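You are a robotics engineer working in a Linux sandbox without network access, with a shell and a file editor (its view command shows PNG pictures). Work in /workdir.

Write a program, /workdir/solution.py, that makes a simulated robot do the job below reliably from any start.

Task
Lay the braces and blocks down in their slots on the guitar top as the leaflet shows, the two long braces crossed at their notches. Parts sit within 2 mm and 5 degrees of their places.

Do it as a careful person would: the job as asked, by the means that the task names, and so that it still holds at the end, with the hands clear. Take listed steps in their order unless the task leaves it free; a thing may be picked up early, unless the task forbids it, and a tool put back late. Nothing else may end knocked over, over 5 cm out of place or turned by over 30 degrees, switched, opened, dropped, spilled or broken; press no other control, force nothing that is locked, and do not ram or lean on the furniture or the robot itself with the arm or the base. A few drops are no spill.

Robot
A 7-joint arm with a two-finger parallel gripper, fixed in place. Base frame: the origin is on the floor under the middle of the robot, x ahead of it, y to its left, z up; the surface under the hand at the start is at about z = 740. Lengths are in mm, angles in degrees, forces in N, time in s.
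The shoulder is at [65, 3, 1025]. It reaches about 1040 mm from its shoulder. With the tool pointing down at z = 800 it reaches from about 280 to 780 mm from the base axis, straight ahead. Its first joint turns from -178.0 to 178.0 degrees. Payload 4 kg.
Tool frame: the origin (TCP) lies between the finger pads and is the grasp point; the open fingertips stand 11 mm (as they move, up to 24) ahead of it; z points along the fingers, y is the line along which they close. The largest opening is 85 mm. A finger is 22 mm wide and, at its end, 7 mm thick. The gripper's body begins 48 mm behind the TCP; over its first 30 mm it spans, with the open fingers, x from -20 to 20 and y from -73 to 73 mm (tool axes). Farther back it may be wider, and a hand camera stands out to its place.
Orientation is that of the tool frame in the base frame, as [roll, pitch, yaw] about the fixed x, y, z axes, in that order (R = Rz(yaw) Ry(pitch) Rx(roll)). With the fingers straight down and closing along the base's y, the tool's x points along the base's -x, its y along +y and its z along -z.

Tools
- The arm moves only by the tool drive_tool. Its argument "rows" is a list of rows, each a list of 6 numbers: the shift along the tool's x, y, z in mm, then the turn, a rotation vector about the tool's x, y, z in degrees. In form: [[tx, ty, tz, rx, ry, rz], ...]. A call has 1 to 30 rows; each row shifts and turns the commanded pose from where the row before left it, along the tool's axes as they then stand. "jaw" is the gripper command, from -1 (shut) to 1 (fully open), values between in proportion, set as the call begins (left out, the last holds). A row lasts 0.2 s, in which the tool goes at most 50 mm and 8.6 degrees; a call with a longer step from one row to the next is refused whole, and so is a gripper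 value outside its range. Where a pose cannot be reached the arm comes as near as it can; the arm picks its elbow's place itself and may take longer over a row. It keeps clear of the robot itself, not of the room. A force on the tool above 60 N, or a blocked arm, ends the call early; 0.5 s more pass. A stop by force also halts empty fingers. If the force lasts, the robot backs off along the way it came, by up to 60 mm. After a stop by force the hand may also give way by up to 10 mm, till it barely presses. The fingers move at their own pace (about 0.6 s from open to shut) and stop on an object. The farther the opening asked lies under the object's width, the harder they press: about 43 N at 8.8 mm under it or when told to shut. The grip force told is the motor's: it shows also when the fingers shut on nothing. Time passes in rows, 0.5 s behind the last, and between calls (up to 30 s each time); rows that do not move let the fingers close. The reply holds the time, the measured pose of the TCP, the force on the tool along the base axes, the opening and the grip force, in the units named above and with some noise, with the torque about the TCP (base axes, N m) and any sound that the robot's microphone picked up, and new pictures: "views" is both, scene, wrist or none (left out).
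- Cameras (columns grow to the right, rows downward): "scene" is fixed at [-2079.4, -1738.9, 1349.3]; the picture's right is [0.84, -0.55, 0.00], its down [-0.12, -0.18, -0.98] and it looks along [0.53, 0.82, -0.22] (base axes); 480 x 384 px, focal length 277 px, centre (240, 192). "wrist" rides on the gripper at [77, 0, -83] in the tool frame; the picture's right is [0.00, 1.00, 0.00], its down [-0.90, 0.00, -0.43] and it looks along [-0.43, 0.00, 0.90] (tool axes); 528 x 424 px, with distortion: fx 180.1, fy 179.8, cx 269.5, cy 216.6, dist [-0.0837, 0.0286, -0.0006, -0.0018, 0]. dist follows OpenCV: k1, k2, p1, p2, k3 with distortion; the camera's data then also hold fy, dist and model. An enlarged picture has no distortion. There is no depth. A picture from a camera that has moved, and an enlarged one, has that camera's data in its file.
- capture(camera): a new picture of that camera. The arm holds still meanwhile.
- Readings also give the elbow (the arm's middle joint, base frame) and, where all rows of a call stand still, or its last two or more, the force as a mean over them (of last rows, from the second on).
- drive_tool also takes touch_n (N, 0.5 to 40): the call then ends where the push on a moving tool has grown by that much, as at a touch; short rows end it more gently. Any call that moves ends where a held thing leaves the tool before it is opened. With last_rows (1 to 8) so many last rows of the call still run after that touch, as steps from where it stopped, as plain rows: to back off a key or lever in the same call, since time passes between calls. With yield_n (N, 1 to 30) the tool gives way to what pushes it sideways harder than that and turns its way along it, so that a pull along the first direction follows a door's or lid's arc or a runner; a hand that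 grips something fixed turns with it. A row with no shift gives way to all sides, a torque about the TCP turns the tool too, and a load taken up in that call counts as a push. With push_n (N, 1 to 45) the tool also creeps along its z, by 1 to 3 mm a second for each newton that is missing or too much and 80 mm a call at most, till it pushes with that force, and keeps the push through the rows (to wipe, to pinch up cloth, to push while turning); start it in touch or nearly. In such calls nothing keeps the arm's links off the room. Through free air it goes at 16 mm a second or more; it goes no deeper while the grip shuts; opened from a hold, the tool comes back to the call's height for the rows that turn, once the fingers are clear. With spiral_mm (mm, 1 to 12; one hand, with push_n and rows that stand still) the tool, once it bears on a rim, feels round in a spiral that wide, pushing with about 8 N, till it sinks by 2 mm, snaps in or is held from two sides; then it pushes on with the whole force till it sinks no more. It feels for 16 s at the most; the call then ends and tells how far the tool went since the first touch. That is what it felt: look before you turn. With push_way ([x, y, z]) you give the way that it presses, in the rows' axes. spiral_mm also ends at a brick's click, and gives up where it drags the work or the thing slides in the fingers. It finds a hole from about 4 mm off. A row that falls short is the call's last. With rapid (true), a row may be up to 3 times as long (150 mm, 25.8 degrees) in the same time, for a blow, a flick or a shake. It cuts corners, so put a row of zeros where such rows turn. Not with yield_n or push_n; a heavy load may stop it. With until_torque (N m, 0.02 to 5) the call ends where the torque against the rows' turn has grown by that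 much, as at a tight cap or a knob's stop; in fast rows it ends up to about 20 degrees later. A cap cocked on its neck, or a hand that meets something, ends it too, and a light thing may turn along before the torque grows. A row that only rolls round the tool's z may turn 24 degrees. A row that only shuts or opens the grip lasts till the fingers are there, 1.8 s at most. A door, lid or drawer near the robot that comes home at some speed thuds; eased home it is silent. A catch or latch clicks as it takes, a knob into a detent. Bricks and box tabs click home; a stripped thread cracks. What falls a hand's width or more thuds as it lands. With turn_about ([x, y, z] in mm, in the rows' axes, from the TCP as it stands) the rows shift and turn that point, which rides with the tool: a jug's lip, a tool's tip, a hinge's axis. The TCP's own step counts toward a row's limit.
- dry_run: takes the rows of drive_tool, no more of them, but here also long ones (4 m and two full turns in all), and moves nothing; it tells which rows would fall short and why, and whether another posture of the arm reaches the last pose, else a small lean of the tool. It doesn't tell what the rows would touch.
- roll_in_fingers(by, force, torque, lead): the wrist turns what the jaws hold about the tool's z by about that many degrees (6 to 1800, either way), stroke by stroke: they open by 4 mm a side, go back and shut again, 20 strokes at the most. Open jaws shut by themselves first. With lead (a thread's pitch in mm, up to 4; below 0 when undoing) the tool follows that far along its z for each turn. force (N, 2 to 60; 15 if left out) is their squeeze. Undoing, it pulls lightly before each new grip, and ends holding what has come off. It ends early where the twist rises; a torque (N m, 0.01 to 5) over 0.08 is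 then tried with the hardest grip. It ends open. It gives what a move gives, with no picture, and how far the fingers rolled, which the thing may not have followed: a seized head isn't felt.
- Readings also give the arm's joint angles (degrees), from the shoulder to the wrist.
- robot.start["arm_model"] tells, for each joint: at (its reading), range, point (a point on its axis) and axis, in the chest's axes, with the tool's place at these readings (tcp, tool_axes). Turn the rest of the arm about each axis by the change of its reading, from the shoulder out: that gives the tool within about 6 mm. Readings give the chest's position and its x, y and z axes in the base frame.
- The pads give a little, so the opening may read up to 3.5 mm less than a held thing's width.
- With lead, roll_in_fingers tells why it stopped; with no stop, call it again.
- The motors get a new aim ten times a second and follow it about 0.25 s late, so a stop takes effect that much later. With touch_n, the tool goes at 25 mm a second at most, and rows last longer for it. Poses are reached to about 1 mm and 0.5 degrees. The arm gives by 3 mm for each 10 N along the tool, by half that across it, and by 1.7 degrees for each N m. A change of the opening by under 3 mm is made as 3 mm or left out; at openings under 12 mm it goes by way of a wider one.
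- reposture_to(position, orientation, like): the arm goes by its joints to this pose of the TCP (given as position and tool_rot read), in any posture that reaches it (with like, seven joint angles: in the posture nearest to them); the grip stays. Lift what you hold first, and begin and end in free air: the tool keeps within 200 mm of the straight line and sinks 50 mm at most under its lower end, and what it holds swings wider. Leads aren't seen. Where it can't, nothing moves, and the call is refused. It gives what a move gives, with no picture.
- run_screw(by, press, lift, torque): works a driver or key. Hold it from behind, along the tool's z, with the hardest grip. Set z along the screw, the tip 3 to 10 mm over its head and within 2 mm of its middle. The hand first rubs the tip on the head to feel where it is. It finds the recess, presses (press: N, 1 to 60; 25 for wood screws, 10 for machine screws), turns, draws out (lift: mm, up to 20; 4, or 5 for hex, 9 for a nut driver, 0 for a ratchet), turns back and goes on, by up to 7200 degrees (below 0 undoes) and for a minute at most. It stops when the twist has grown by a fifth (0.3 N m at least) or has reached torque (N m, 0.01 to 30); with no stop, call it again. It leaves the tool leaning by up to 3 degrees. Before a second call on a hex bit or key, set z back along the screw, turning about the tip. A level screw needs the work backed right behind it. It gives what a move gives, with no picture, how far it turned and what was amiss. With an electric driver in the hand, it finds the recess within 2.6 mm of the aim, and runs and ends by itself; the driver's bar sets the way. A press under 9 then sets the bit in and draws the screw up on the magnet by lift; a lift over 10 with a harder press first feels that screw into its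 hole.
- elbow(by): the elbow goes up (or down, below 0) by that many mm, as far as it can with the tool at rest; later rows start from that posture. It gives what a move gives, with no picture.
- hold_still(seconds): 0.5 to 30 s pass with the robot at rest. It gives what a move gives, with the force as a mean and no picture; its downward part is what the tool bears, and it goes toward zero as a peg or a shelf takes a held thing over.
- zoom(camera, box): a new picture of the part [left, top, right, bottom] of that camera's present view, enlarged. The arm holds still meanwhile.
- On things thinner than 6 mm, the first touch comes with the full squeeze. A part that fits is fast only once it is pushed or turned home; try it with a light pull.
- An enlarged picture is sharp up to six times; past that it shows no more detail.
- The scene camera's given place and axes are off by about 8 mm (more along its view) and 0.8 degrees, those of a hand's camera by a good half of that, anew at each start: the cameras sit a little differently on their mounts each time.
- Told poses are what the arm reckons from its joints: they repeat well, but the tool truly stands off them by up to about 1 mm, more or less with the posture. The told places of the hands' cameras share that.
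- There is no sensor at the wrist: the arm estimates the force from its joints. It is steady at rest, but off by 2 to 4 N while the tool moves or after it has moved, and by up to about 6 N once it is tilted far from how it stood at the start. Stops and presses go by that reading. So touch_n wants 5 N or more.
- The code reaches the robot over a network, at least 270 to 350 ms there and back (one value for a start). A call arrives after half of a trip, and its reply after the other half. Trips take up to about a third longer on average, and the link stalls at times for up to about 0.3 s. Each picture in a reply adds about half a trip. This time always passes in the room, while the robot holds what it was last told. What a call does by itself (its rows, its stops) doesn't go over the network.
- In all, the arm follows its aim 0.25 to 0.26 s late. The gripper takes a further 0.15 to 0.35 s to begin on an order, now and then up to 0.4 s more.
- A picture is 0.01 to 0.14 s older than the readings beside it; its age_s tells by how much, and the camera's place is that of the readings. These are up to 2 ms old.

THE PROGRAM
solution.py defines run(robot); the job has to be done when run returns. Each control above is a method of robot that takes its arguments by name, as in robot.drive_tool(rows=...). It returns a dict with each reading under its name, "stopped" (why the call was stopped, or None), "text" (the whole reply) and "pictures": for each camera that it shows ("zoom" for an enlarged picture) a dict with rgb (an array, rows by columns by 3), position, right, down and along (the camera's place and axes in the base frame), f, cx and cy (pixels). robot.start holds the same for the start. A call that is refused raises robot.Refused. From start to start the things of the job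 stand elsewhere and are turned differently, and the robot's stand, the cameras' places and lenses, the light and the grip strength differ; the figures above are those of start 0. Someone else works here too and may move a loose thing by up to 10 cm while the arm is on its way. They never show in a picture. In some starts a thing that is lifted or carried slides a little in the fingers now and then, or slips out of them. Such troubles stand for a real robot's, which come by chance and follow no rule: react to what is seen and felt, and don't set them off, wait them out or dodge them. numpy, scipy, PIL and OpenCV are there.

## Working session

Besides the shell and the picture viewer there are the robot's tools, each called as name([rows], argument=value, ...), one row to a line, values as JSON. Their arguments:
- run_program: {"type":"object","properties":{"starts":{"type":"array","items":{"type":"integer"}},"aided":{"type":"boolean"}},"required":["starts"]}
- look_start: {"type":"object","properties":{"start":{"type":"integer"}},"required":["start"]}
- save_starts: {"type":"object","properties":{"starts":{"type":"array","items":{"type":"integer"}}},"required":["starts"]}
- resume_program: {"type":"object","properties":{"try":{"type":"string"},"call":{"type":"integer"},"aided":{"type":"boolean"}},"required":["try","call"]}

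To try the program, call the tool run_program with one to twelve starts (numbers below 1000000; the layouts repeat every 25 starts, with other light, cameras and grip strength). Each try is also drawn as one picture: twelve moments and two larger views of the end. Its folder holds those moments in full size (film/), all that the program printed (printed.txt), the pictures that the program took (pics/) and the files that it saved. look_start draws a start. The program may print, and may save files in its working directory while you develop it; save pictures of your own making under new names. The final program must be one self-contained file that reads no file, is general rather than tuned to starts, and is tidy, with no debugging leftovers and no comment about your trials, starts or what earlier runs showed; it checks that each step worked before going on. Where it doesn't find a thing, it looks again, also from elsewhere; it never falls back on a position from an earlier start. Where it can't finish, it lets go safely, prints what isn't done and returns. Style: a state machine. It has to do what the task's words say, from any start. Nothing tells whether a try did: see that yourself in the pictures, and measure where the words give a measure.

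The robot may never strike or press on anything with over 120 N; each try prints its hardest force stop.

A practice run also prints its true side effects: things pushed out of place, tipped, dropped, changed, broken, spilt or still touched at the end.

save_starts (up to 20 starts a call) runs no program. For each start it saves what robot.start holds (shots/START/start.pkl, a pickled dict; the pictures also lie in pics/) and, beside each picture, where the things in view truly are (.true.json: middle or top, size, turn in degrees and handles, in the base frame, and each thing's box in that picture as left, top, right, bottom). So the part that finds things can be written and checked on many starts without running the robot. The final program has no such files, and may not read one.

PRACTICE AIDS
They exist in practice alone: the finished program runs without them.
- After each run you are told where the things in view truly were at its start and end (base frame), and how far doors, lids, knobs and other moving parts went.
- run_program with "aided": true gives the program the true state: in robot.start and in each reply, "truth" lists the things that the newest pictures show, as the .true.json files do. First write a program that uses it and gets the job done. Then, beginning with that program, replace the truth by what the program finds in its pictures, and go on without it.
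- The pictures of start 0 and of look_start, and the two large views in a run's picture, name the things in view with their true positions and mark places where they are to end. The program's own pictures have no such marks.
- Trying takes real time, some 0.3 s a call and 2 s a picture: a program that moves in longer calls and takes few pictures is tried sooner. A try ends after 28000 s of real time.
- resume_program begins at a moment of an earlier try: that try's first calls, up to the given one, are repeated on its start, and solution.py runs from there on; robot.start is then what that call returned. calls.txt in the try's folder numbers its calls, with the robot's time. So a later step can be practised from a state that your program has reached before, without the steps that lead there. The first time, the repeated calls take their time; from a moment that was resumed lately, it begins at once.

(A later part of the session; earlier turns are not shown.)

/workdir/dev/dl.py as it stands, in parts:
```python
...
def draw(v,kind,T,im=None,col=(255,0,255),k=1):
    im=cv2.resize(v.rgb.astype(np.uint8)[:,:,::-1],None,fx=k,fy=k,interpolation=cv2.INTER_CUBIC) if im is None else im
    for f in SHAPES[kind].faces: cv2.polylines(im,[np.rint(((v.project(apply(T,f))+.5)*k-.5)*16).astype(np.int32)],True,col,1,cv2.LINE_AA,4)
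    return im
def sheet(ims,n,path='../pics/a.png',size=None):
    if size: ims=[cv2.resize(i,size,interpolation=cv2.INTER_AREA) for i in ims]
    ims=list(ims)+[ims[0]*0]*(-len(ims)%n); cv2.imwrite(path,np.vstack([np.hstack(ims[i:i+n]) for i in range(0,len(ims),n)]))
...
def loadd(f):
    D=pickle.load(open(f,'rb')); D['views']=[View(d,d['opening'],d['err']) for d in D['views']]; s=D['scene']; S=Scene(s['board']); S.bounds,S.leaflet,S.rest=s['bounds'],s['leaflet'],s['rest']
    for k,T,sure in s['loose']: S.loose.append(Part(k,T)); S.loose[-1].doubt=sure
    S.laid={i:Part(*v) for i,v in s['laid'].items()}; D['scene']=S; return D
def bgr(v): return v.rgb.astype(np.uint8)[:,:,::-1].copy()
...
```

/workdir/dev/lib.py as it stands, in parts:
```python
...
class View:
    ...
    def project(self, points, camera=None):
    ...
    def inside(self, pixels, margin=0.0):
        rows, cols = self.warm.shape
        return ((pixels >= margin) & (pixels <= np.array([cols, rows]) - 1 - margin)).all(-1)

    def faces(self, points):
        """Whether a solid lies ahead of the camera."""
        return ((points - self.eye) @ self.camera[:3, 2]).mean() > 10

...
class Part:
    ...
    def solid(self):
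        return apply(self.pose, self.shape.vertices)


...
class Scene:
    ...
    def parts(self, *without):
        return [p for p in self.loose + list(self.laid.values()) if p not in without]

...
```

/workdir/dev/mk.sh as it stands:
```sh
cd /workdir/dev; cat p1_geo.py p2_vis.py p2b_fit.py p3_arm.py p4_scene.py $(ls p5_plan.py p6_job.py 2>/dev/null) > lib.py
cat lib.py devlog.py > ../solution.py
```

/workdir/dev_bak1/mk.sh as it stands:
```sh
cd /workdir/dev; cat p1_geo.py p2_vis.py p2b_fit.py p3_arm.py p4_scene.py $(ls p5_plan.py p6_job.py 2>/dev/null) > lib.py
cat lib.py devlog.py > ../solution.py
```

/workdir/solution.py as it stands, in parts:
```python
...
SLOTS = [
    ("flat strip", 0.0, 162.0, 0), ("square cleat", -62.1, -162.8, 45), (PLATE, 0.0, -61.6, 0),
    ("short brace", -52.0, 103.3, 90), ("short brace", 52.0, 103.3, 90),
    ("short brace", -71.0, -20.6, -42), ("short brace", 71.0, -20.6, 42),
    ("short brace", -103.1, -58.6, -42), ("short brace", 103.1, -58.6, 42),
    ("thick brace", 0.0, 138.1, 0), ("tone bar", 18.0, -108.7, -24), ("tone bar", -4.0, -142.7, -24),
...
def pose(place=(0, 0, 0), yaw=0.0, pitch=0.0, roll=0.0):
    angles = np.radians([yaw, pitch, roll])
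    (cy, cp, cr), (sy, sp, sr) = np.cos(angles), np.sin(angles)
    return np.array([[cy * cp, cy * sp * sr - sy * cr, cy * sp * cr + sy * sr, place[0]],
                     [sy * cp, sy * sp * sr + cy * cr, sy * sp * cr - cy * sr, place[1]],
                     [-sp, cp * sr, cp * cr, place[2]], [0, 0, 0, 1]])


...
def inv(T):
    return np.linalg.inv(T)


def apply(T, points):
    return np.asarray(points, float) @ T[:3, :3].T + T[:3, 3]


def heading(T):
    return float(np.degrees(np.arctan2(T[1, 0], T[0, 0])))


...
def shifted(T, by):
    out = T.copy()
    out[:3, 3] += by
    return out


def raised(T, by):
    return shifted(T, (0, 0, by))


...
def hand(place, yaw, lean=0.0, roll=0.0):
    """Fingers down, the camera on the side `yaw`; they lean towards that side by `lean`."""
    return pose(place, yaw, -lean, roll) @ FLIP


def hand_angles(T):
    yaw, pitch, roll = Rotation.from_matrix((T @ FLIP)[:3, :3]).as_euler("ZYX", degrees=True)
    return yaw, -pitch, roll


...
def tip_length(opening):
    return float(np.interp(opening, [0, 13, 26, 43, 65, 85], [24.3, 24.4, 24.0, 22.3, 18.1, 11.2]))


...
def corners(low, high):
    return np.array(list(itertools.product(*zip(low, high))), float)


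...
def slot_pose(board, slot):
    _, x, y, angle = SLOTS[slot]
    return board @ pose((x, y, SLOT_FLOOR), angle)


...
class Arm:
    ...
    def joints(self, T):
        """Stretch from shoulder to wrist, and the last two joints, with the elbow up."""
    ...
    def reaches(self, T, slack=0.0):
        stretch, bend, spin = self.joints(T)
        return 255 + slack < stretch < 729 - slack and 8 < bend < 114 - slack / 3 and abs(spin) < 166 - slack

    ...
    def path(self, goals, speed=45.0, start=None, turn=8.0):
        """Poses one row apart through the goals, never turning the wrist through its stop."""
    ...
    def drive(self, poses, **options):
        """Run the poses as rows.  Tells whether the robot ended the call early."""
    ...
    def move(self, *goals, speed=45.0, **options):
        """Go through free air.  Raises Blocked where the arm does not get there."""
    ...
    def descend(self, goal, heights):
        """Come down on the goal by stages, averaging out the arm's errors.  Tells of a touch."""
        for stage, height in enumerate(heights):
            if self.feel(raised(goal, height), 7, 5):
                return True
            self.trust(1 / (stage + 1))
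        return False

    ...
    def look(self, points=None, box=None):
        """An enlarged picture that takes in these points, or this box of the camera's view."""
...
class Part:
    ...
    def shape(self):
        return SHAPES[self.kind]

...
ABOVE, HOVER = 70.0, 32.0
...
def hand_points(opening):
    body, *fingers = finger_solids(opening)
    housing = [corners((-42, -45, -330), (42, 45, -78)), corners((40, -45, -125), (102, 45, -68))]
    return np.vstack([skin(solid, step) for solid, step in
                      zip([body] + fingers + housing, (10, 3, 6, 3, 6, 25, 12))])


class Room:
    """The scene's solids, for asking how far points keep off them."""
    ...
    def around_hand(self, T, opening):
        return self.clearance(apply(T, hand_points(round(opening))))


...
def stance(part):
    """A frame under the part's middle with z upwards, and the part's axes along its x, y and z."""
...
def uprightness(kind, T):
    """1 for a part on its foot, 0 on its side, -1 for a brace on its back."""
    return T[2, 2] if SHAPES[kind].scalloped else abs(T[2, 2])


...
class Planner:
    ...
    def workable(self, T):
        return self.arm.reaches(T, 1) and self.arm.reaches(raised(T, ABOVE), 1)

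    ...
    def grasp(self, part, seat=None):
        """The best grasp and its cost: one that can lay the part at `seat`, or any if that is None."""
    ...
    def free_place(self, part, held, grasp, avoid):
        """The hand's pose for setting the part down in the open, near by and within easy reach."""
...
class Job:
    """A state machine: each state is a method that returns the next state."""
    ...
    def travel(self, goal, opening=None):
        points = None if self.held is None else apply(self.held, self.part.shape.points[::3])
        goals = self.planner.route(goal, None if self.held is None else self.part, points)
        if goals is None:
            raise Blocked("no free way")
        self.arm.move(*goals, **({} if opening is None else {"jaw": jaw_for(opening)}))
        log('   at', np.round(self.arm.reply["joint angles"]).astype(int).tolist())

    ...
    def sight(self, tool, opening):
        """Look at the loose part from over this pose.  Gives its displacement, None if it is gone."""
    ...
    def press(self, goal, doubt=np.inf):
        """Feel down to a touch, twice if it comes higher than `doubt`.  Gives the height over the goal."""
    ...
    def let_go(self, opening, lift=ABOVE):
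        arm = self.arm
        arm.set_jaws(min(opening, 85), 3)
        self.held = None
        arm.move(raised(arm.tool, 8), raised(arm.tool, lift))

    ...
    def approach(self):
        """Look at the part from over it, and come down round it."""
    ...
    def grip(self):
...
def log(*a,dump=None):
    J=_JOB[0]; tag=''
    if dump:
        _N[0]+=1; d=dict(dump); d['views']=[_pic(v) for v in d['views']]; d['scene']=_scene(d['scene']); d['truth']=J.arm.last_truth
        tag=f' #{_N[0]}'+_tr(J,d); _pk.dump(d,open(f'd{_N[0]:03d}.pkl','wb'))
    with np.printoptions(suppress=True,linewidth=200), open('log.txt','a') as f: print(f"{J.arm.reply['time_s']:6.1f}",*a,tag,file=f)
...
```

```bash
cd /workdir; cut -c1-220 runs/016_start2/log.txt | grep -v "   at " | head -150
```

```text
   0.0 state find_template 
   8.9 state calibrate 
  40.4 level 739.4261543199971 [-1.06 -0.82 -0.12 -0.05 -0.27  0.32] 
  40.4 state survey 
  62.8 found 16 []  #1
  62.8 state choose 
  62.8 EXP short brace 
  77.8    look [ 0.16  0.15 -0.21] 1.0  #2
  84.9    down [ 0.1  -0.07 -0.05 -0.3   0.2   0.03] None 
  86.8    grip 6.8 33.1 [-0.8, 0.9, -2.1] 
  97.6 state examine 
 102.3 examined [('short brace', array([ 0., -1., -0.]), array([-10.,  16.,  -2.]))]  #3
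 102.3 state stand_up 
 105.4    look [-0.27  0.   -0.  ] 1.0  #4
 114.6    touch [ 0.4  -0.3  -0.27 -0.3  -0.1   0.38] [-0.3, 0.9, 1.3] 
 118.0    rolled [ 0.07  0.59  0.22  0.2   0.1  -0.12] [-2.0, 1.2, -0.6] 20.7 21.038404810405297 
 121.6 state examine 
 126.5 examined [('short brace', array([-0., -1., -0.]), array([-5.,  8., -2.]))]  #5
 126.5 state stand_up 
 129.7    look [-0.25  0.   -0.  ] 1.0  #6
 138.9    touch [ 0.73 -0.57 -0.36  0.    0.3  -0.04] [-1.1, -0.2, 0.9] 
 142.3    rolled [-0.53 -0.03  0.43  0.2  -0.2  -0.04] [-1.4, 0.5, -1.6] 20.7 21.038404810405297 
 145.9 state examine 
 150.9 examined [('short brace', array([-0.,  1., -0.]), array([-6.,  5., -2.]))]  #7
 150.9 state stand_up 
 153.9    look [-0.25 -0.    0.  ] 1.0  #8
 163.5    touch [ 0.96 -0.15  6.45 -0.    0.1   0.01] [-2.3, -0.5, 4.6] 
 163.5 EXC ion.py", line 1780, in _exp
    go(J.stand_up)
    ~~^^^^^^^^^^^^
  File "solution.py", line 1760, in go
    log('state',state.__name__); state=state()
                                       ~~~~~^^
  File "solution.py", line 1648, in stand_up
    height = self.press(poses[0], 1.5)
  File "solution.py", line 1309, in press
    raise Blocked("nothing was felt")
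<run_path>.Blocked: nothing was felt
 
 168.8 EXP tone bar 
 173.4    look [-0.2  -0.56 -0.08] 1.0  #9
 180.5    down [ 0.25  0.59 -0.33 -0.4  -0.    0.42] None 
 182.3    grip 8.0 32.9 [-0.7, 0.2, 0.0] 
 193.8 state examine 
 198.9 examined [('tone bar', array([-0., -1., -0.]), array([-0., 26., -3.]))]  #10
 198.9 state stand_up 
 198.9 state approach 
 204.1    look [-0.57 -0.   -0.  ] 1.0  #11
 213.3    down [ 0.25 -0.13 -4.18  0.    0.    0.06] stopped in row 4: the force on the tool changed by as much as was asked; the commanded pose now lies on the row's line, as far along as the tool got 
 215.0 state survey 
 239.2 found 17 ['square -0.00', 'square 1.00']  #12
 239.2 state examine 
 251.1 examined [('bridge plate', array([-0.  , -0.09,  1.  ]), array([-3.,  1.,  7.])), ('square cleat', array([0.01, 0.04, 1.  ]), array([25., -3.,  8.]))]  #13
 251.1 RESULT tone bar [([303.0, 282.0, 752.0], 0)] 
 251.1 EXP thick brace 
 256.5    look [ 0.08 -0.62 -0.08] 1.0  #14
 263.6    down [-0.46 -0.38  0.29 -0.3   0.1  -0.24] None 
 265.4    grip 12.0 32.7 [1.0, -0.8, 0.9] 
 277.5 state examine 
 282.5 examined [('thick brace', array([-0., -1., -0.]), array([-14.,  24.,  -3.]))]  #15
 282.5 state stand_up 
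 289.0    look [-0.43 -0.   -0.  ] 1.0  #16
 298.7    touch [ 0.37  0.38  9.11 -0.1  -0.1   0.01] [-0.2, -0.2, -0.1] 
 298.7 EXC ion.py", line 1780, in _exp
    go(J.stand_up)
    ~~^^^^^^^^^^^^
  File "solution.py", line 1760, in go
    log('state',state.__name__); state=state()
                                       ~~~~~^^
  File "solution.py", line 1648, in stand_up
    height = self.press(poses[0], 1.5)
  File "solution.py", line 1309, in press
    raise Blocked("nothing was felt")
<run_path>.Blocked: nothing was felt
 
 304.4 EXP long lower brace 
 307.2    look [-0.66 -0.02  0.04] 1.0  #17
 314.4    down [-0.05 -0.1   0.29 -0.1   0.2   0.33] None 
 316.3    grip 8.7 33.0 [-1.0, -1.4, 0.1] 
 327.1 state examine 
 332.1 examined [('short brace', array([-0.,  0.,  1.]), array([-102.,   10.,   -2.])), ('flat strip', array([-0.,  1., -0.]), array([57.,  9., -0.])), ('short brace', array([ 0.11, -0.99,  0.05]), array([-28.,  10.,  -3
 332.1 RESULT long lower brace [] 
 332.1 EXP tail block 
 340.2    look [ 0.07 -0.67  1.16] 1.0  #19
 347.3    down [ 0.31  0.15 -0.67  0.1   0.    0.13] None 
 349.1    grip 14.8 33.4 [-0.3, 0.2, 0.2] 
 360.7 state examine 
 365.4 examined [('tail block', array([ 0.,  1., -0.]), array([ -5.,  -3., -13.]))]  #20
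 365.4 state stand_up 
 369.1    look [-0.14 -0.   -0.  ] 1.0  #21
 378.6    touch [ 1.43 -1.17  0.08  0.2  -0.   -0.17] [0.0, 1.1, 2.6] 
 382.1    rolled [-1.51  0.81  2.03 -0.3  -0.1  -0.17] [-0.5, 1.2, -0.2] 51.1 50.720018726587654 
 385.7 state examine 
 390.6 examined [('tail block', array([ 0.,  1., -0.]), array([-19., -11., -12.]))]  #22
 390.6 state stand_up 
 394.4    look [ 0.11 -0.   -0.  ] 0.99  #23
 403.9    touch [ 0.25 -0.58  9.91 -0.2  -0.1   0.14] [-2.0, 0.5, 1.7] 
 403.9 EXC ion.py", line 1780, in _exp
    go(J.stand_up)
    ~~^^^^^^^^^^^^
  File "solution.py", line 1760, in go
    log('state',state.__name__); state=state()
                                       ~~~~~^^
  File "solution.py", line 1648, in stand_up
    height = self.press(poses[0], 1.5)
  File "solution.py", line 1309, in press
    raise Blocked("nothing was felt")
<run_path>.Blocked: nothing was felt
 
 409.7 EXP neck block 
 414.0    look [ 0.71 -0.75 -0.84] 0.99  #24
 421.1    down [ 0.73  0.68 -0.    0.39 -0.1  -0.26] None 
 422.9    grip 54.7 32.6 [-0.6, -0.1, -0.3] 
 435.9 state examine 
 443.0 examined [('neck block', array([-0., -0.,  1.]), array([ 5., -0., -0.]))]  #25
 443.0 RESULT neck block [([530.0, -476.0, 760.0], 0)] 
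```

```bash
cd /workdir; grep -n -B1 -A3 "lows" dev_bak1/p5_plan.py | head -40; for s in 0 2 3 4 5 6; do grep -A22 "SLOT 2 " runs/014_start$s/log.txt | grep -vE "   at |state" | cut -c1-150 | head -9; done; ls runs/016_start0 | head -40 | tr '\n' ' '
```

```text
105-        if direct:
106:            lows = {max(MAT_TOP - SLOT_FLOOR + 0.7, height - d) if height > 5 else 1.0
107-                    for d in (min(0.62 * height, 19), 0.42 * height, 4.0)}
108-            tilts = [(lean, 0, 0) for lean in (0, 6, -6, 12, -12, 18, 24) if abs(lean) < 2.2 * height]
109-        else:
110:            lows = {max(1.0, height - 22), max(1.0, 0.45 * height), max(1.0, height - 3.5)}
111-            tilts = list(itertools.product((0, 10, -10, 20, -20, 30, 40), (0, 7, -7, 14, -14), (0, 20, -20, 35, -35)))
112-        for turn in (0, 180, 90, 270):
113-            along, across = axes[:2] if turn % 180 == 0 else axes[1::-1]
--
119-            for offset, low, (lean, roll, skew) in itertools.product(
120:                    best + reach * np.array([0, 0.3, -0.3, 0.6, -0.6, 1, -1]), lows, tilts):
121-                top = height if axes[2] != 2 or along else shape.top(offset)
122-                if top - low - (shape.size[across] + 11) * abs(np.sin(np.radians(roll))) > 2.8:
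123:                    cost = (3 * abs(offset - best) / reach + 5 * (low - min(lows)) / height + (lean / 10) ** 2
124-                            + (roll / 4) ** 2 + (skew / 9) ** 2)
125-                    yield cost, across, frame @ pose(yaw=turn) @ pose((offset, 0, 0)), top, low, lean, roll, skew
126-
 126.0 SLOT 2 bridge plate cost 2.3 (np.float64(34.0), np.float64(22.0), 1, True) [180.  -0.   0.] 
 130.8    look [-0.33  0.44 -0.64] 0.93 
 138.0    down [ 0.28  0.07 -0.39  0.1   0.1   0.06] None 
 139.8    grip 22.0 32.9 [-1.7, -0.9, 1.5] 
 139.8    gripfit [-0.37 -0.34 -0.3 ] 0.6 
 144.1    inhand [-0.   -0.01 -0.17] 0.65 22.0  #6 truth [-0.9  0.7 -0. ] 0 tilt 0
 144.1    reg [ 0.25  0.34 -0.   -0.   -0.   -0.21] 115 0.97 
 148.8    seat [ 0.19 -0.49 -8.92  0.2  -0.   -0.02] [-1.2, 0.1, -0.9] True 
 152.7    reg [-0.09 -0.13 -0.   -0.    0.   -0.03] 198 0.87 
 143.3 SLOT 2 bridge plate cost 2.2 (np.float64(34.0), np.float64(22.0), 1, True) [180.  -0.   0.] 
 147.9    look [-0.31 -0.36  0.17] 0.97 
 155.4    down [-0.43 -0.06  0.48  0.2   0.    0.06] None 
 157.3    grip 21.9 40.6 [1.2, 1.1, 1.1] 
 157.3    gripfit [-0.35  0.05  0.05] 0.66 
 161.6    inhand [ 0.02  0.04 -0.04] 0.66 21.9  #6 truth [-0.4 -0.3  0.7] -0 tilt 0
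 161.6    reg [ 0.31 -0.25 -0.   -0.   -0.   -0.15] 155 0.94 
 168.7    step [-0.01 -0.37 -0.64  0.1   0.3   0.08] 
 170.7    seat [ 0.63 -0.31 -2.54  0.   -0.2   0.08] [0.9, 0.4, 0.2] True 
 184.7 SLOT 2 bridge plate cost 2.2 (np.float64(34.0), np.float64(22.0), 1, True) [ 0. -0. -0.] 
 189.4    look [0.83 0.03 0.  ] 0.98 
 196.8    down [-0.02  0.24 -0.23  0.1  -0.3  -0.13] None 
 198.8    grip 22.1 23.6 [0.2, 1.3, -1.9] 
 198.8    gripfit [ 0.59  0.01 -0.08] 0.6 
 203.2    inhand [ 0.01 -0.03 -0.11] 0.63 22.1  #7 truth [ 0.8 -0.5 -1.3] 0 tilt 0
 203.2    reg [ 0.05  0.29 -0.   -0.   -0.   -0.15] 105 0.98 
 210.2    step [ 0.13  0.34 -0.56 -0.   -0.1  -0.03] 
 212.3    seat [ 0.92  0.24 -2.47 -0.    0.1  -0.03] [0.1, 2.1, 0.5] True 
 128.3 SLOT 2 bridge plate cost 2.1 (np.float64(34.0), np.float64(22.0), 1, True) [ 0. -0. -0.] 
 132.8    look [-0.22 -0.14  0.17] 0.93 
 139.9    down [ 0.63 -0.45  0.12 -0.2  -0.1   0.34] None 
 141.8    grip 22.0 42.0 [-0.8, -1.4, 1.8] 
 141.8    gripfit [ 0.92 -0.22  0.19] 0.63 
 146.2    inhand [-0.01 -0.09 -0.06] 0.66 22.0  #6 truth [-1.1  0.4 -0.4] 0 tilt 0
 146.2    reg [ 0.22  0.23 -0.   -0.   -0.   -0.16] 148 0.89 
 153.0    step [-0.22 -0.2   0.31 -0.    0.1  -0.05] 
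 155.0    seat [-0.08  0.08 -2.19 -0.    0.1  -0.05] [-0.2, -1.3, 1.9] True 
 233.3 SLOT 2 bridge plate cost 2.2 (np.float64(34.0), np.float64(22.0), 1, True) [180.  -0.   0.] 
 238.2    look [ 0.12 -0.52 -0.29] 0.98 
 245.4    down [-0.07  0.44  0.28 -0.1   0.1  -0.05] None 
 247.4    grip 22.0 36.4 [-0.4, -1.0, -0.8] 
 247.4    gripfit [-0.88 -0.26 -0.26] 0.61 
 251.9    inhand [-0.    0.09 -0.09] 0.62 22.0  #8 truth [ 0.1 -1.2  0.3] 0 tilt 0
 251.9    reg [ 0.29  0.02 -0.   -0.   -0.   -0.17] 143 0.91 
 258.9    step [-0.58 -0.38 -0.38 -0.1  -0.1  -0.2 ] 
 261.0    seat [-0.15 -0.09 -2.28 -0.1  -0.2  -0.2 ] [-0.4, -0.9, -1.8] True 
calls.txt d001.pkl d002.pkl d003.pkl d004.pkl d005.pkl d006.pkl d007.pkl d008.pkl d009.pkl d010.pkl d011.pkl d012.pkl d013.pkl d014.pkl d015.pkl d016.pkl d017.pkl d018.pkl d019.pkl d020.pkl d021.pkl d022.pkl d023.pkl d024.pkl d025.pkl d026.pkl film film.png log.txt pics printed.txt solution.py grep: runs/014_start0/log.txt: No such file or directory
```

```bash
cd /workdir/dev; cat > hook_roll.py <<'EOF'

# ---- dev experiment: tip parts over, then stand them up
def _roll(J,c):
    arm,S,part=J.arm,J.scene,J.part
    frame,axes=stance(part); opts=[]; room=Room(S,part)
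    for turn,facing in itertools.product((0,90,180,270),(0,180)):
        along,across=axes[:2] if turn%180==0 else axes[1::-1]
        width,height=part.shape.size[[across,axes[2]]]
        edge,opening=frame@pose(yaw=turn)@pose((0,-width/2,0)),np.hypot(width,height)+12
        result=edge@pose(roll=90)@inv(edge)@part.pose
        if uprightness(part.kind,result)<uprightness(part.kind,part.pose)+0.5 or (part.shape.scalloped and along!=0): continue
        contacts=[apply(pose(roll=a),(0,c+0.05*height,height)) for a in range(0,91,10)]
        poses=[edge@hand(at+(0,opening/2,tip_length(opening)),facing) for at in contacts]
        if J.planner.workable(poses[0]): opts.append((abs(arm.joints(poses[0])[2]),(poses,opening,result)))
    poses,opening,result=min(opts,key=lambda o:o[0])[1]
    change=J.sight(poses[0],opening); poses=[change@T for T in poses]
    arm.move(raised(poses[0],ABOVE-12)); arm.descend(poses[0],(10,7,4))
    height=J.press(poses[0],1.5); views=[]
    def pic():
        views.append(arm.look(apply(arm.tool,corners((-12,-opening/2-14,10),(25,opening/2+14,35))))); log('    f',arm.reply['force'],arm.opening)
    pic()
    loads=3.0*(1-np.linspace(0,1,len(poses))**3); P=[raised(T,height-l) for T,l in zip(poses,loads)]
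    for a,b in ((0,3),(3,5),(5,7),(7,10)):
        arm.drive(arm.path(P[a:b],3)); pic()
    log('   ROLLED',c,dump=dict(views=views,scene=S))
    part.pose=change@result
    J.let_go(opening+6)
def _exp(self):
    J=self; arm,S=J.arm,J.scene
    def go(state):
        while state is not None and state!=J.choose:
            log('state',state.__name__); state=state()
    for kind in _KINDS:
      try:
        seat=slot_pose(S.board,[s[0] for s in SLOTS].index(kind))
        c=[(J.planner.grasp(p,seat),p) for p in S.loose if p.kind==kind]
        (cost,J.grasp),J.part=min(c,key=lambda o:o[0][0]); part=J.part
        J.grasp=J.grasp._replace(direct=False)
        log('EXP',kind)
        J.slot=0
        assert J.approach()==J.grip and J.grip()==J.set_down
        place=J.planner.free_place(part,J.held,J.grasp,[])
        J.travel(raised(place,40))
        y,l,r=hand_angles(arm.tool); P=arm.tool@J.held
        Ts=[hand(arm.tool[:3,3],y,l,s*44) for s in (1,-1)]; Ts=[shifted(T,P[:3,3]-(T@J.held)[:3,3]) for T in Ts]
        T=max(Ts,key=lambda T:arm.reaches(T,5)+Room(S,part).around_hand(T,30)/100)
        low=min(apply(T@J.held,part.shape.vertices)[:,2].min(),apply(T,hand_points(round(arm.opening+14)))[:,2].min())
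        arm.move(T,raised(T,S.level+2-low)); part.pose=pose((*part_mid(J)[:2],S.level),heading(P))
        J.let_go(arm.opening+14); arm.move(hand(arm.tool[:3,3],y))
        n=len(S.loose)-1; m=part.middle; go(J.examine)
        for c in (3,4,5):
            J.part=min(S.loose,key=lambda p:np.linalg.norm(p.middle-m)+100*(p.kind!=kind))
            if J.part.pose[2,2]>.99: break
            _roll(J,c); go(J.examine)
        log('RESULT',kind,[(t['centre'],t['tilt']) for t in arm.last_truth if np.linalg.norm(S.loose[-1].middle-t['centre'])<30])
      except Exception as e:
        import traceback; log('EXC',traceback.format_exc()[-300:]); J.held=None; arm.command=arm.tool; arm.move(raised(arm.tool,80),jaw=0.5)
def part_mid(J): return apply(J.arm.tool@J.held,(0,0,J.part.shape.height/2))
_KINDS=['short brace','thick brace','tail block','tone bar']
def _ch(self):
    try: _exp(self)
    except Exception as e: log('EXC',e)
_ch.__name__='choose'; Job.choose=_ch
EOF
sh mk.sh; cat hook_roll.py >> ../solution.py
```

```text
(no output)
```

run_program(starts=[2,5], aided=true)

```text
start 2: the program ran to its end; ended at 293 s after 163 calls; force stops 0; side effects: none; picture: runs/017_start2/film.png
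truly, at the start (base frame, mm): long lower brace middle [446.0, 199.0, 748.0], turned 3.0 degrees; long upper brace middle [461.0, -326.0, 748.0], turned -2.0 degrees; thick brace middle [514.0, 239.0, 749.0], turned -1.0 degrees; tone bar middle [358.0, -372.0, 747.0], turned -11.0 degrees; tone bar middle [569.0, -372.0, 747.0], turned 5.0 degrees; short brace middle [428.0, -434.0, 745.0], turned 10.0 degrees; short brace middle [481.0, 325.0, 745.0], turned 30.0 degrees; short brace middle [468.0, -374.0, 745.0], turned 37.0 degrees; short brace middle [391.0, 273.0, 745.0], turned -2.0 degrees; short brace middle [643.0, -409.0, 745.0], turned -22.0 degrees; short brace middle [655.0, 270.0, 745.0], turned -8.0 degrees; flat strip middle [773.0, 156.0, 744.0], turned 58.0 degrees; neck block middle [713.0, -503.0, 760.0], turned 72.0 degrees; tail block middle [480.0, -541.0, 760.0], turned -69.0 degrees; bridge plate middle [303.0, 282.0, 752.0], turned -5.0 degrees; square cleat middle [325.0, -438.0, 743.0], turned 131.0 degrees
truly, at the end (base frame, mm): long upper brace middle [461.0, -326.0, 748.0], turned -2.0 degrees; tone bar middle [343.0, -367.0, 747.0], turned 0.0 degrees; tone bar middle [569.0, -372.0, 747.0], turned 5.0 degrees; short brace middle [428.0, -434.0, 745.0], turned 10.0 degrees; short brace middle [468.0, -374.0, 745.0], turned 37.0 degrees; neck block middle [713.0, -503.0, 760.0], turned 72.0 degrees; tail block middle [449.0, -521.0, 747.0], turned -60.0 degrees; square cleat middle [325.0, -438.0, 743.0], turned 131.0 degrees

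start 5: the program ran to its end; ended at 398 s after 225 calls; force stops 0; side effects: none; picture: runs/017_start5/film.png
truly, at the start (base frame, mm): long lower brace middle [295.0, 556.0, 748.0], turned -144.0 degrees; long upper brace middle [615.0, 86.0, 748.0], turned 39.0 degrees; thick brace middle [231.0, 563.0, 749.0], turned 47.0 degrees; tone bar middle [681.0, -71.0, 747.0], turned 155.0 degrees; tone bar middle [857.0, 253.0, 747.0], turned 92.0 degrees; short brace middle [476.0, 23.0, 745.0], turned 60.0 degrees; short brace middle [671.0, 219.0, 745.0], turned 35.0 degrees; neck block middle [856.0, 27.0, 760.0], turned -19.0 degrees; tail block middle [781.0, 17.0, 760.0], turned 133.0 degrees; square cleat middle [682.0, 17.0, 743.0], turned 27.0 degrees; bracing leaflet middle [637.0, 501.0, 873.0], turned -41.0 degrees
truly, at the end (base frame, mm): long lower brace middle [295.0, 556.0, 748.0], turned -144.0 degrees; long upper brace middle [615.0, 83.0, 744.0], turned 35.0 degrees; thick brace middle [270.0, 653.0, 749.0], turned 47.0 degrees; tone bar middle [687.0, -47.0, 747.0], turned 165.0 degrees; tone bar middle [857.0, 253.0, 747.0], turned 92.0 degrees; short brace middle [476.0, 23.0, 745.0], turned 60.0 degrees; short brace middle [667.0, 183.0, 743.0], turned 47.0 degrees; short brace middle [725.0, 110.0, 745.0], turned 28.0 degrees; neck block middle [856.0, 27.0, 760.0], turned -19.0 degrees; tail block middle [673.0, -140.0, 747.0], turned 137.0 degrees; square cleat middle [682.0, 17.0, 743.0], turned 27.0 degrees
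```

```bash
cd /workdir; for s in 2 5; do grep -E "EXP|ROLLED|RESULT|EXC|touch|Error|Blocked" runs/017_start$s/log.txt | cut -c1-130; done; cd dev; cat > t31.py <<'EOF'
from dl import *
import sys,re
ims=[]
for s in sys.argv[2:]:
    for l in open(f'../runs/{sys.argv[1]}_start{s}/log.txt'):
        if 'ROLLED' in l:
            n=int(re.search(r'#(\d+)',l)[1]); D=loadd(f'../runs/{sys.argv[1]}_start{s}/d{n:03d}.pkl'); ims+=[bgr(v) for v in D['views']]
sheet(ims[:40],5,size=(264,212)); print(len(ims))
EOF
python3 t31.py 017 2
```

```text
  62.3 EXP short brace 
 102.3 RESULT short brace [([494.0, 322.0, 745.0], 0)] 
 102.3 EXP thick brace 
 132.3 RESULT thick brace [([553.0, 295.0, 749.0], 0)] 
 132.3 EXP tail block 
 180.8    touch [ 1.09 -0.31  0.28  0.3   0.    0.07] [-0.5, 1.0, 0.5] 
 190.2    ROLLED 3  #9
 212.6    touch [ 1.26 -0.23  0.51  0.7   0.1   0.  ] [-0.5, -0.9, 3.6] 
 220.4    ROLLED 4  #12
 243.8    touch [ 1.27 -0.73  0.33  0.    0.1  -0.2 ] [-0.4, 0.3, 1.4] 
 252.5    ROLLED 5  #15
 262.2 RESULT tail block [([449.0, -521.0, 747.0], 90)] 
 262.2 EXP tone bar 
 292.5 RESULT tone bar [([343.0, -367.0, 747.0], 0)] 
  66.8 EXP short brace 
 120.2    touch [ 0.39  0.69 -2.26 -0.4   0.2   0.  ] [0.2, -0.2, 0.4] 
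 122.2    touch [-0.16  0.11 -2.26 -0.1  -0.    0.  ] [-0.2, -0.7, 1.7] 
 130.4    ROLLED 3  #5
 154.3    touch [ 0.67  0.28 -2.33 -0.4   0.2   0.15] [-0.2, -0.9, 2.3] 
 156.4    touch [-0.19  0.54 -2.33  0.1  -0.3   0.15] [0.7, 0.0, 2.6] 
 164.5    ROLLED 4  #8
 188.6    touch [ 0.46  0.64 -0.44  0.1  -0.1  -0.01] [1.2, -1.7, 0.7] 
 196.7    ROLLED 5  #11
 205.9 RESULT short brace [([667.0, 183.0, 743.0], 90)] 
 205.9 EXP thick brace 
 224.4 EXC Traceback (most recent call last):
AssertionError
 226.1 EXP tail block 
 281.5    touch [ 0.65 -0.71  0.11  0.5  -0.1  -0.26] [-0.2, 0.7, 3.9] 
 289.7    ROLLED 3  #17
 313.0    touch [ 0.91 -0.64  0.23  0.5   0.2  -0.3 ] [0.6, -0.2, 2.7] 
 321.8    ROLLED 4  #20
 345.9    touch [ 1.17 -4.04  0.13  0.8   0.1  -0.01] [-0.6, -1.6, 2.5] 
 354.8    ROLLED 5  #23
 364.7 RESULT tail block [([673.0, -140.0, 747.0], 90)] 
 364.7 EXP tone bar 
 397.6 RESULT tone bar [([615.0, 83.0, 744.0], 90)] 
15
```

View /workdir/pics/a.png

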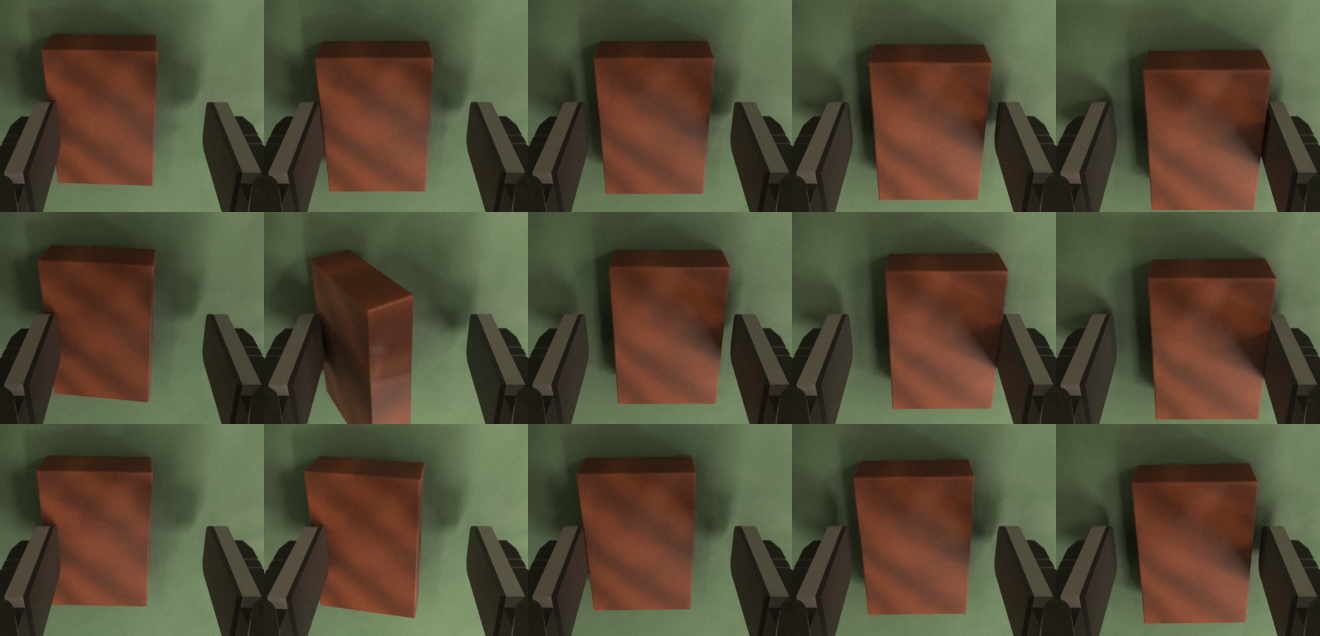

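```bash
cd /workdir/dev; sed -i 's/ims\[:40\]/ims[:15]/' t31.py; python3 t31.py 017 5; grep -vE "   at " ../runs/017_start5/log.txt | sed -n 7,40p | cut -c1-150
```

```text
30
  66.8 EXP short brace 
  81.3    look [-0.03 -0.94  0.54] 0.99  #2
  88.5    down [-0.33 -0.4   0.3   0.1  -0.   -0.  ] None 
  90.4    grip 6.8 42.2 [0.5, 0.2, 1.5] 
 102.0 state examine 
 107.1 examined [('short brace', array([-0.,  1., -0.]), array([ 11., -13.,  -2.]))]  #3
 111.1    look [-0.36 -0.    0.  ] 0.99  #4
 120.2    touch [ 0.39  0.69 -2.26 -0.4   0.2   0.  ] [0.2, -0.2, 0.4] 
 122.2    touch [-0.16  0.11 -2.26 -0.1  -0.    0.  ] [-0.2, -0.7, 1.7] 
 122.2     f [-0.2, -0.7, 1.7] 24.8 
 124.8     f [-0.6, -1.3, 5.2] 25.2 
 126.6     f [-0.3, 0.1, 4.0] 24.8 
 128.4     f [0.7, -1.0, 1.8] 24.8 
 130.4     f [1.2, -0.5, 1.4] 24.8 
 130.4    ROLLED 3  #5
 134.6 state examine 
 139.4 examined [('short brace', array([-0.  ,  1.  ,  0.08]), array([ 47., -28.,  -1.])), ('short brace', array([-0.,  1., -0.]), array([ 7., -6., -2
 144.9    look [-0.35 -0.    0.  ] 0.98  #7
 154.3    touch [ 0.67  0.28 -2.33 -0.4   0.2   0.15] [-0.2, -0.9, 2.3] 
 156.4    touch [-0.19  0.54 -2.33  0.1  -0.3   0.15] [0.7, 0.0, 2.6] 
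 156.4     f [0.7, 0.0, 2.6] 24.8 
 159.0     f [0.3, 0.0, 1.2] 24.8 
 160.8     f [0.9, -1.6, 0.6] 24.8 
 162.6     f [1.0, -1.2, 1.1] 24.8 
 164.5     f [-0.3, -1.0, 0.5] 24.8 
 164.5    ROLLED 4  #8
 168.9 state examine 
 173.7 examined [('short brace', array([-0.  ,  0.64,  0.77]), array([ 39., -39.,   4.])), ('short brace', array([ 0.,  1., -0.]), array([ 7., -6., -2
 179.2    look [-0.18 -0.    0.  ] 0.99  #10
 188.6    touch [ 0.46  0.64 -0.44  0.1  -0.1  -0.01] [1.2, -1.7, 0.7] 
 188.6     f [1.2, -1.7, 0.7] 25.2 
 191.2     f [3.1, -1.3, 2.9] 25.2 
 192.9     f [1.9, -0.8, 2.2] 25.2 
 194.7     f [2.3, -1.1, 3.3] 25.2 
```

View /workdir/pics/a.png

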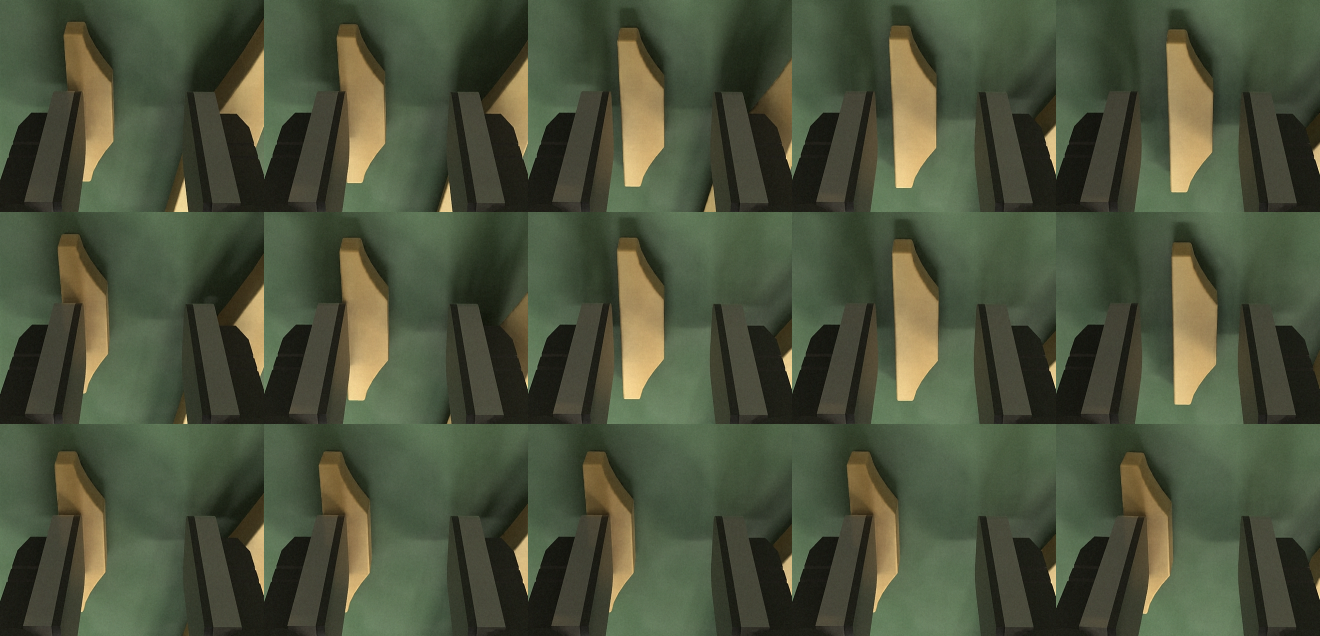

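```bash
cd /workdir; ls runs | tr '\n' ' '; for d in runs/01[0-5]_start*; do f=$d/log.txt; [ -f $f ] || f=$d/printed.txt; echo "== $d $(tail -1 $f | cut -c1-60)"; grep -E "SLOT|TROUBLE" $f | grep -B1 TROUBLE | cut -c1-110 | head -8; done 2>/dev/null | head -90
```

```text
002_start1 004_start17 005_start0 005_start17 005_start18 005_start5 006_start17 007_start17 008_start17 009_start0 009_start1 009_start11 009_start17 009_start19 009_start9 010_start0 011_start0 012_start0 013_start0 014_start1 014_start2 014_start3 014_start4 014_start5 014_start6 015_start1 015_start10 015_start2 015_start3 015_start7 015_start8 016_start0 016_start2 017_start2 017_start5 == runs/010_start0  230.7 state choose 
== runs/011_start0 
== runs/012_start0 
== runs/013_start0  606.3    at [-5, 10, 38, 122, -9, 29, 3] model [373.  28. -
== runs/014_start1 1562.7 state choose 
 100.6 SLOT 1 square cleat cost 0.0 (np.float64(29.0), np.float64(17.0), 1, True) [180.  -0.   0.] 
 116.7 TROUBLE stopped in row 5: the held thing left the tool; the commanded pose is now the measured one 
== runs/014_start2  654.0    at [-16, 1, 1, 130, -12, 28, 26] model [325.  28. 
== runs/014_start3  686.7    at [49, 8, 0, 122, 4, 28, -8] model [371.  28.  -8
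== runs/014_start4  818.4    at [42, 16, 26, 113, 0, 32, -18] model [418.  32. 
== runs/014_start5  708.9    at [36, 9, -4, 121, -3, 28, 8] model [373.  28.   
== runs/014_start6  759.3    at [82, 11, 18, 119, 8, 30, -27] model [388.  31. 
  64.5 SLOT 0 flat strip cost 4.1 (np.float64(28.0), np.float64(16.0), 1, False) [-0. 10.  0.] 
  83.1 TROUBLE stopped in row 5: the held thing left the tool; the commanded pose is now the measured one 
== runs/015_start1  420.9 state choose 
  65.1 SLOT 0 flat strip cost 0.3 [28.0, 16.0, 1.0, 0.0, 0.0, 1.0] [ 0. -0.  0.] 
  89.0 TROUBLE stopped in row 4: the held thing left the tool; the commanded pose is now the measured one 
--
 348.6 SLOT 2 bridge plate cost 0.3 [34.0, 22.0, 1.0, 0.0, 0.0, 0.0] [180.  -0.   0.] 
 361.4 TROUBLE stopped in row 6: the held thing left the tool; the commanded pose is now the measured one 
== runs/015_start10  360.3 state choose 
== runs/015_start2  379.1 state choose 
== runs/015_start3  347.8 state choose 
== runs/015_start7  394.6 state choose 
 319.3 SLOT 2 bridge plate cost 0.2 [34.0, 22.0, 1.0, 0.0, 0.0, 0.0] [180.  -0.   0.] 
 332.5 TROUBLE stopped in row 6: the held thing left the tool; the commanded pose is now the measured one 
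== runs/015_start8  397.4 state choose 
```

```bash
cd /workdir/dev; cat > t32.py <<'EOF'
from dl import *
import sys
ims=[]
for a in sys.argv[1:]:
    r,n=a.split(':'); D=loadd(f'../runs/{r}/d{int(n):03d}.pkl'); S=D['scene']
    for v in D['views'][:2]:
        im=bgr(v)
        for p in S.parts():
            if v.faces(p.solid()) and v.inside(v.project(p.solid())).any(): draw(v,p.kind,p.pose,im,(255,0,255) if p.kind[0]!='s' else (255,255,0))
        ims.append(im)
sheet(ims,4,size=(396,318))
EOF
python3 t32.py 016_start0:7 016_start2:13 016_start2:18 017_start5:6
```

```text
(no output)
```

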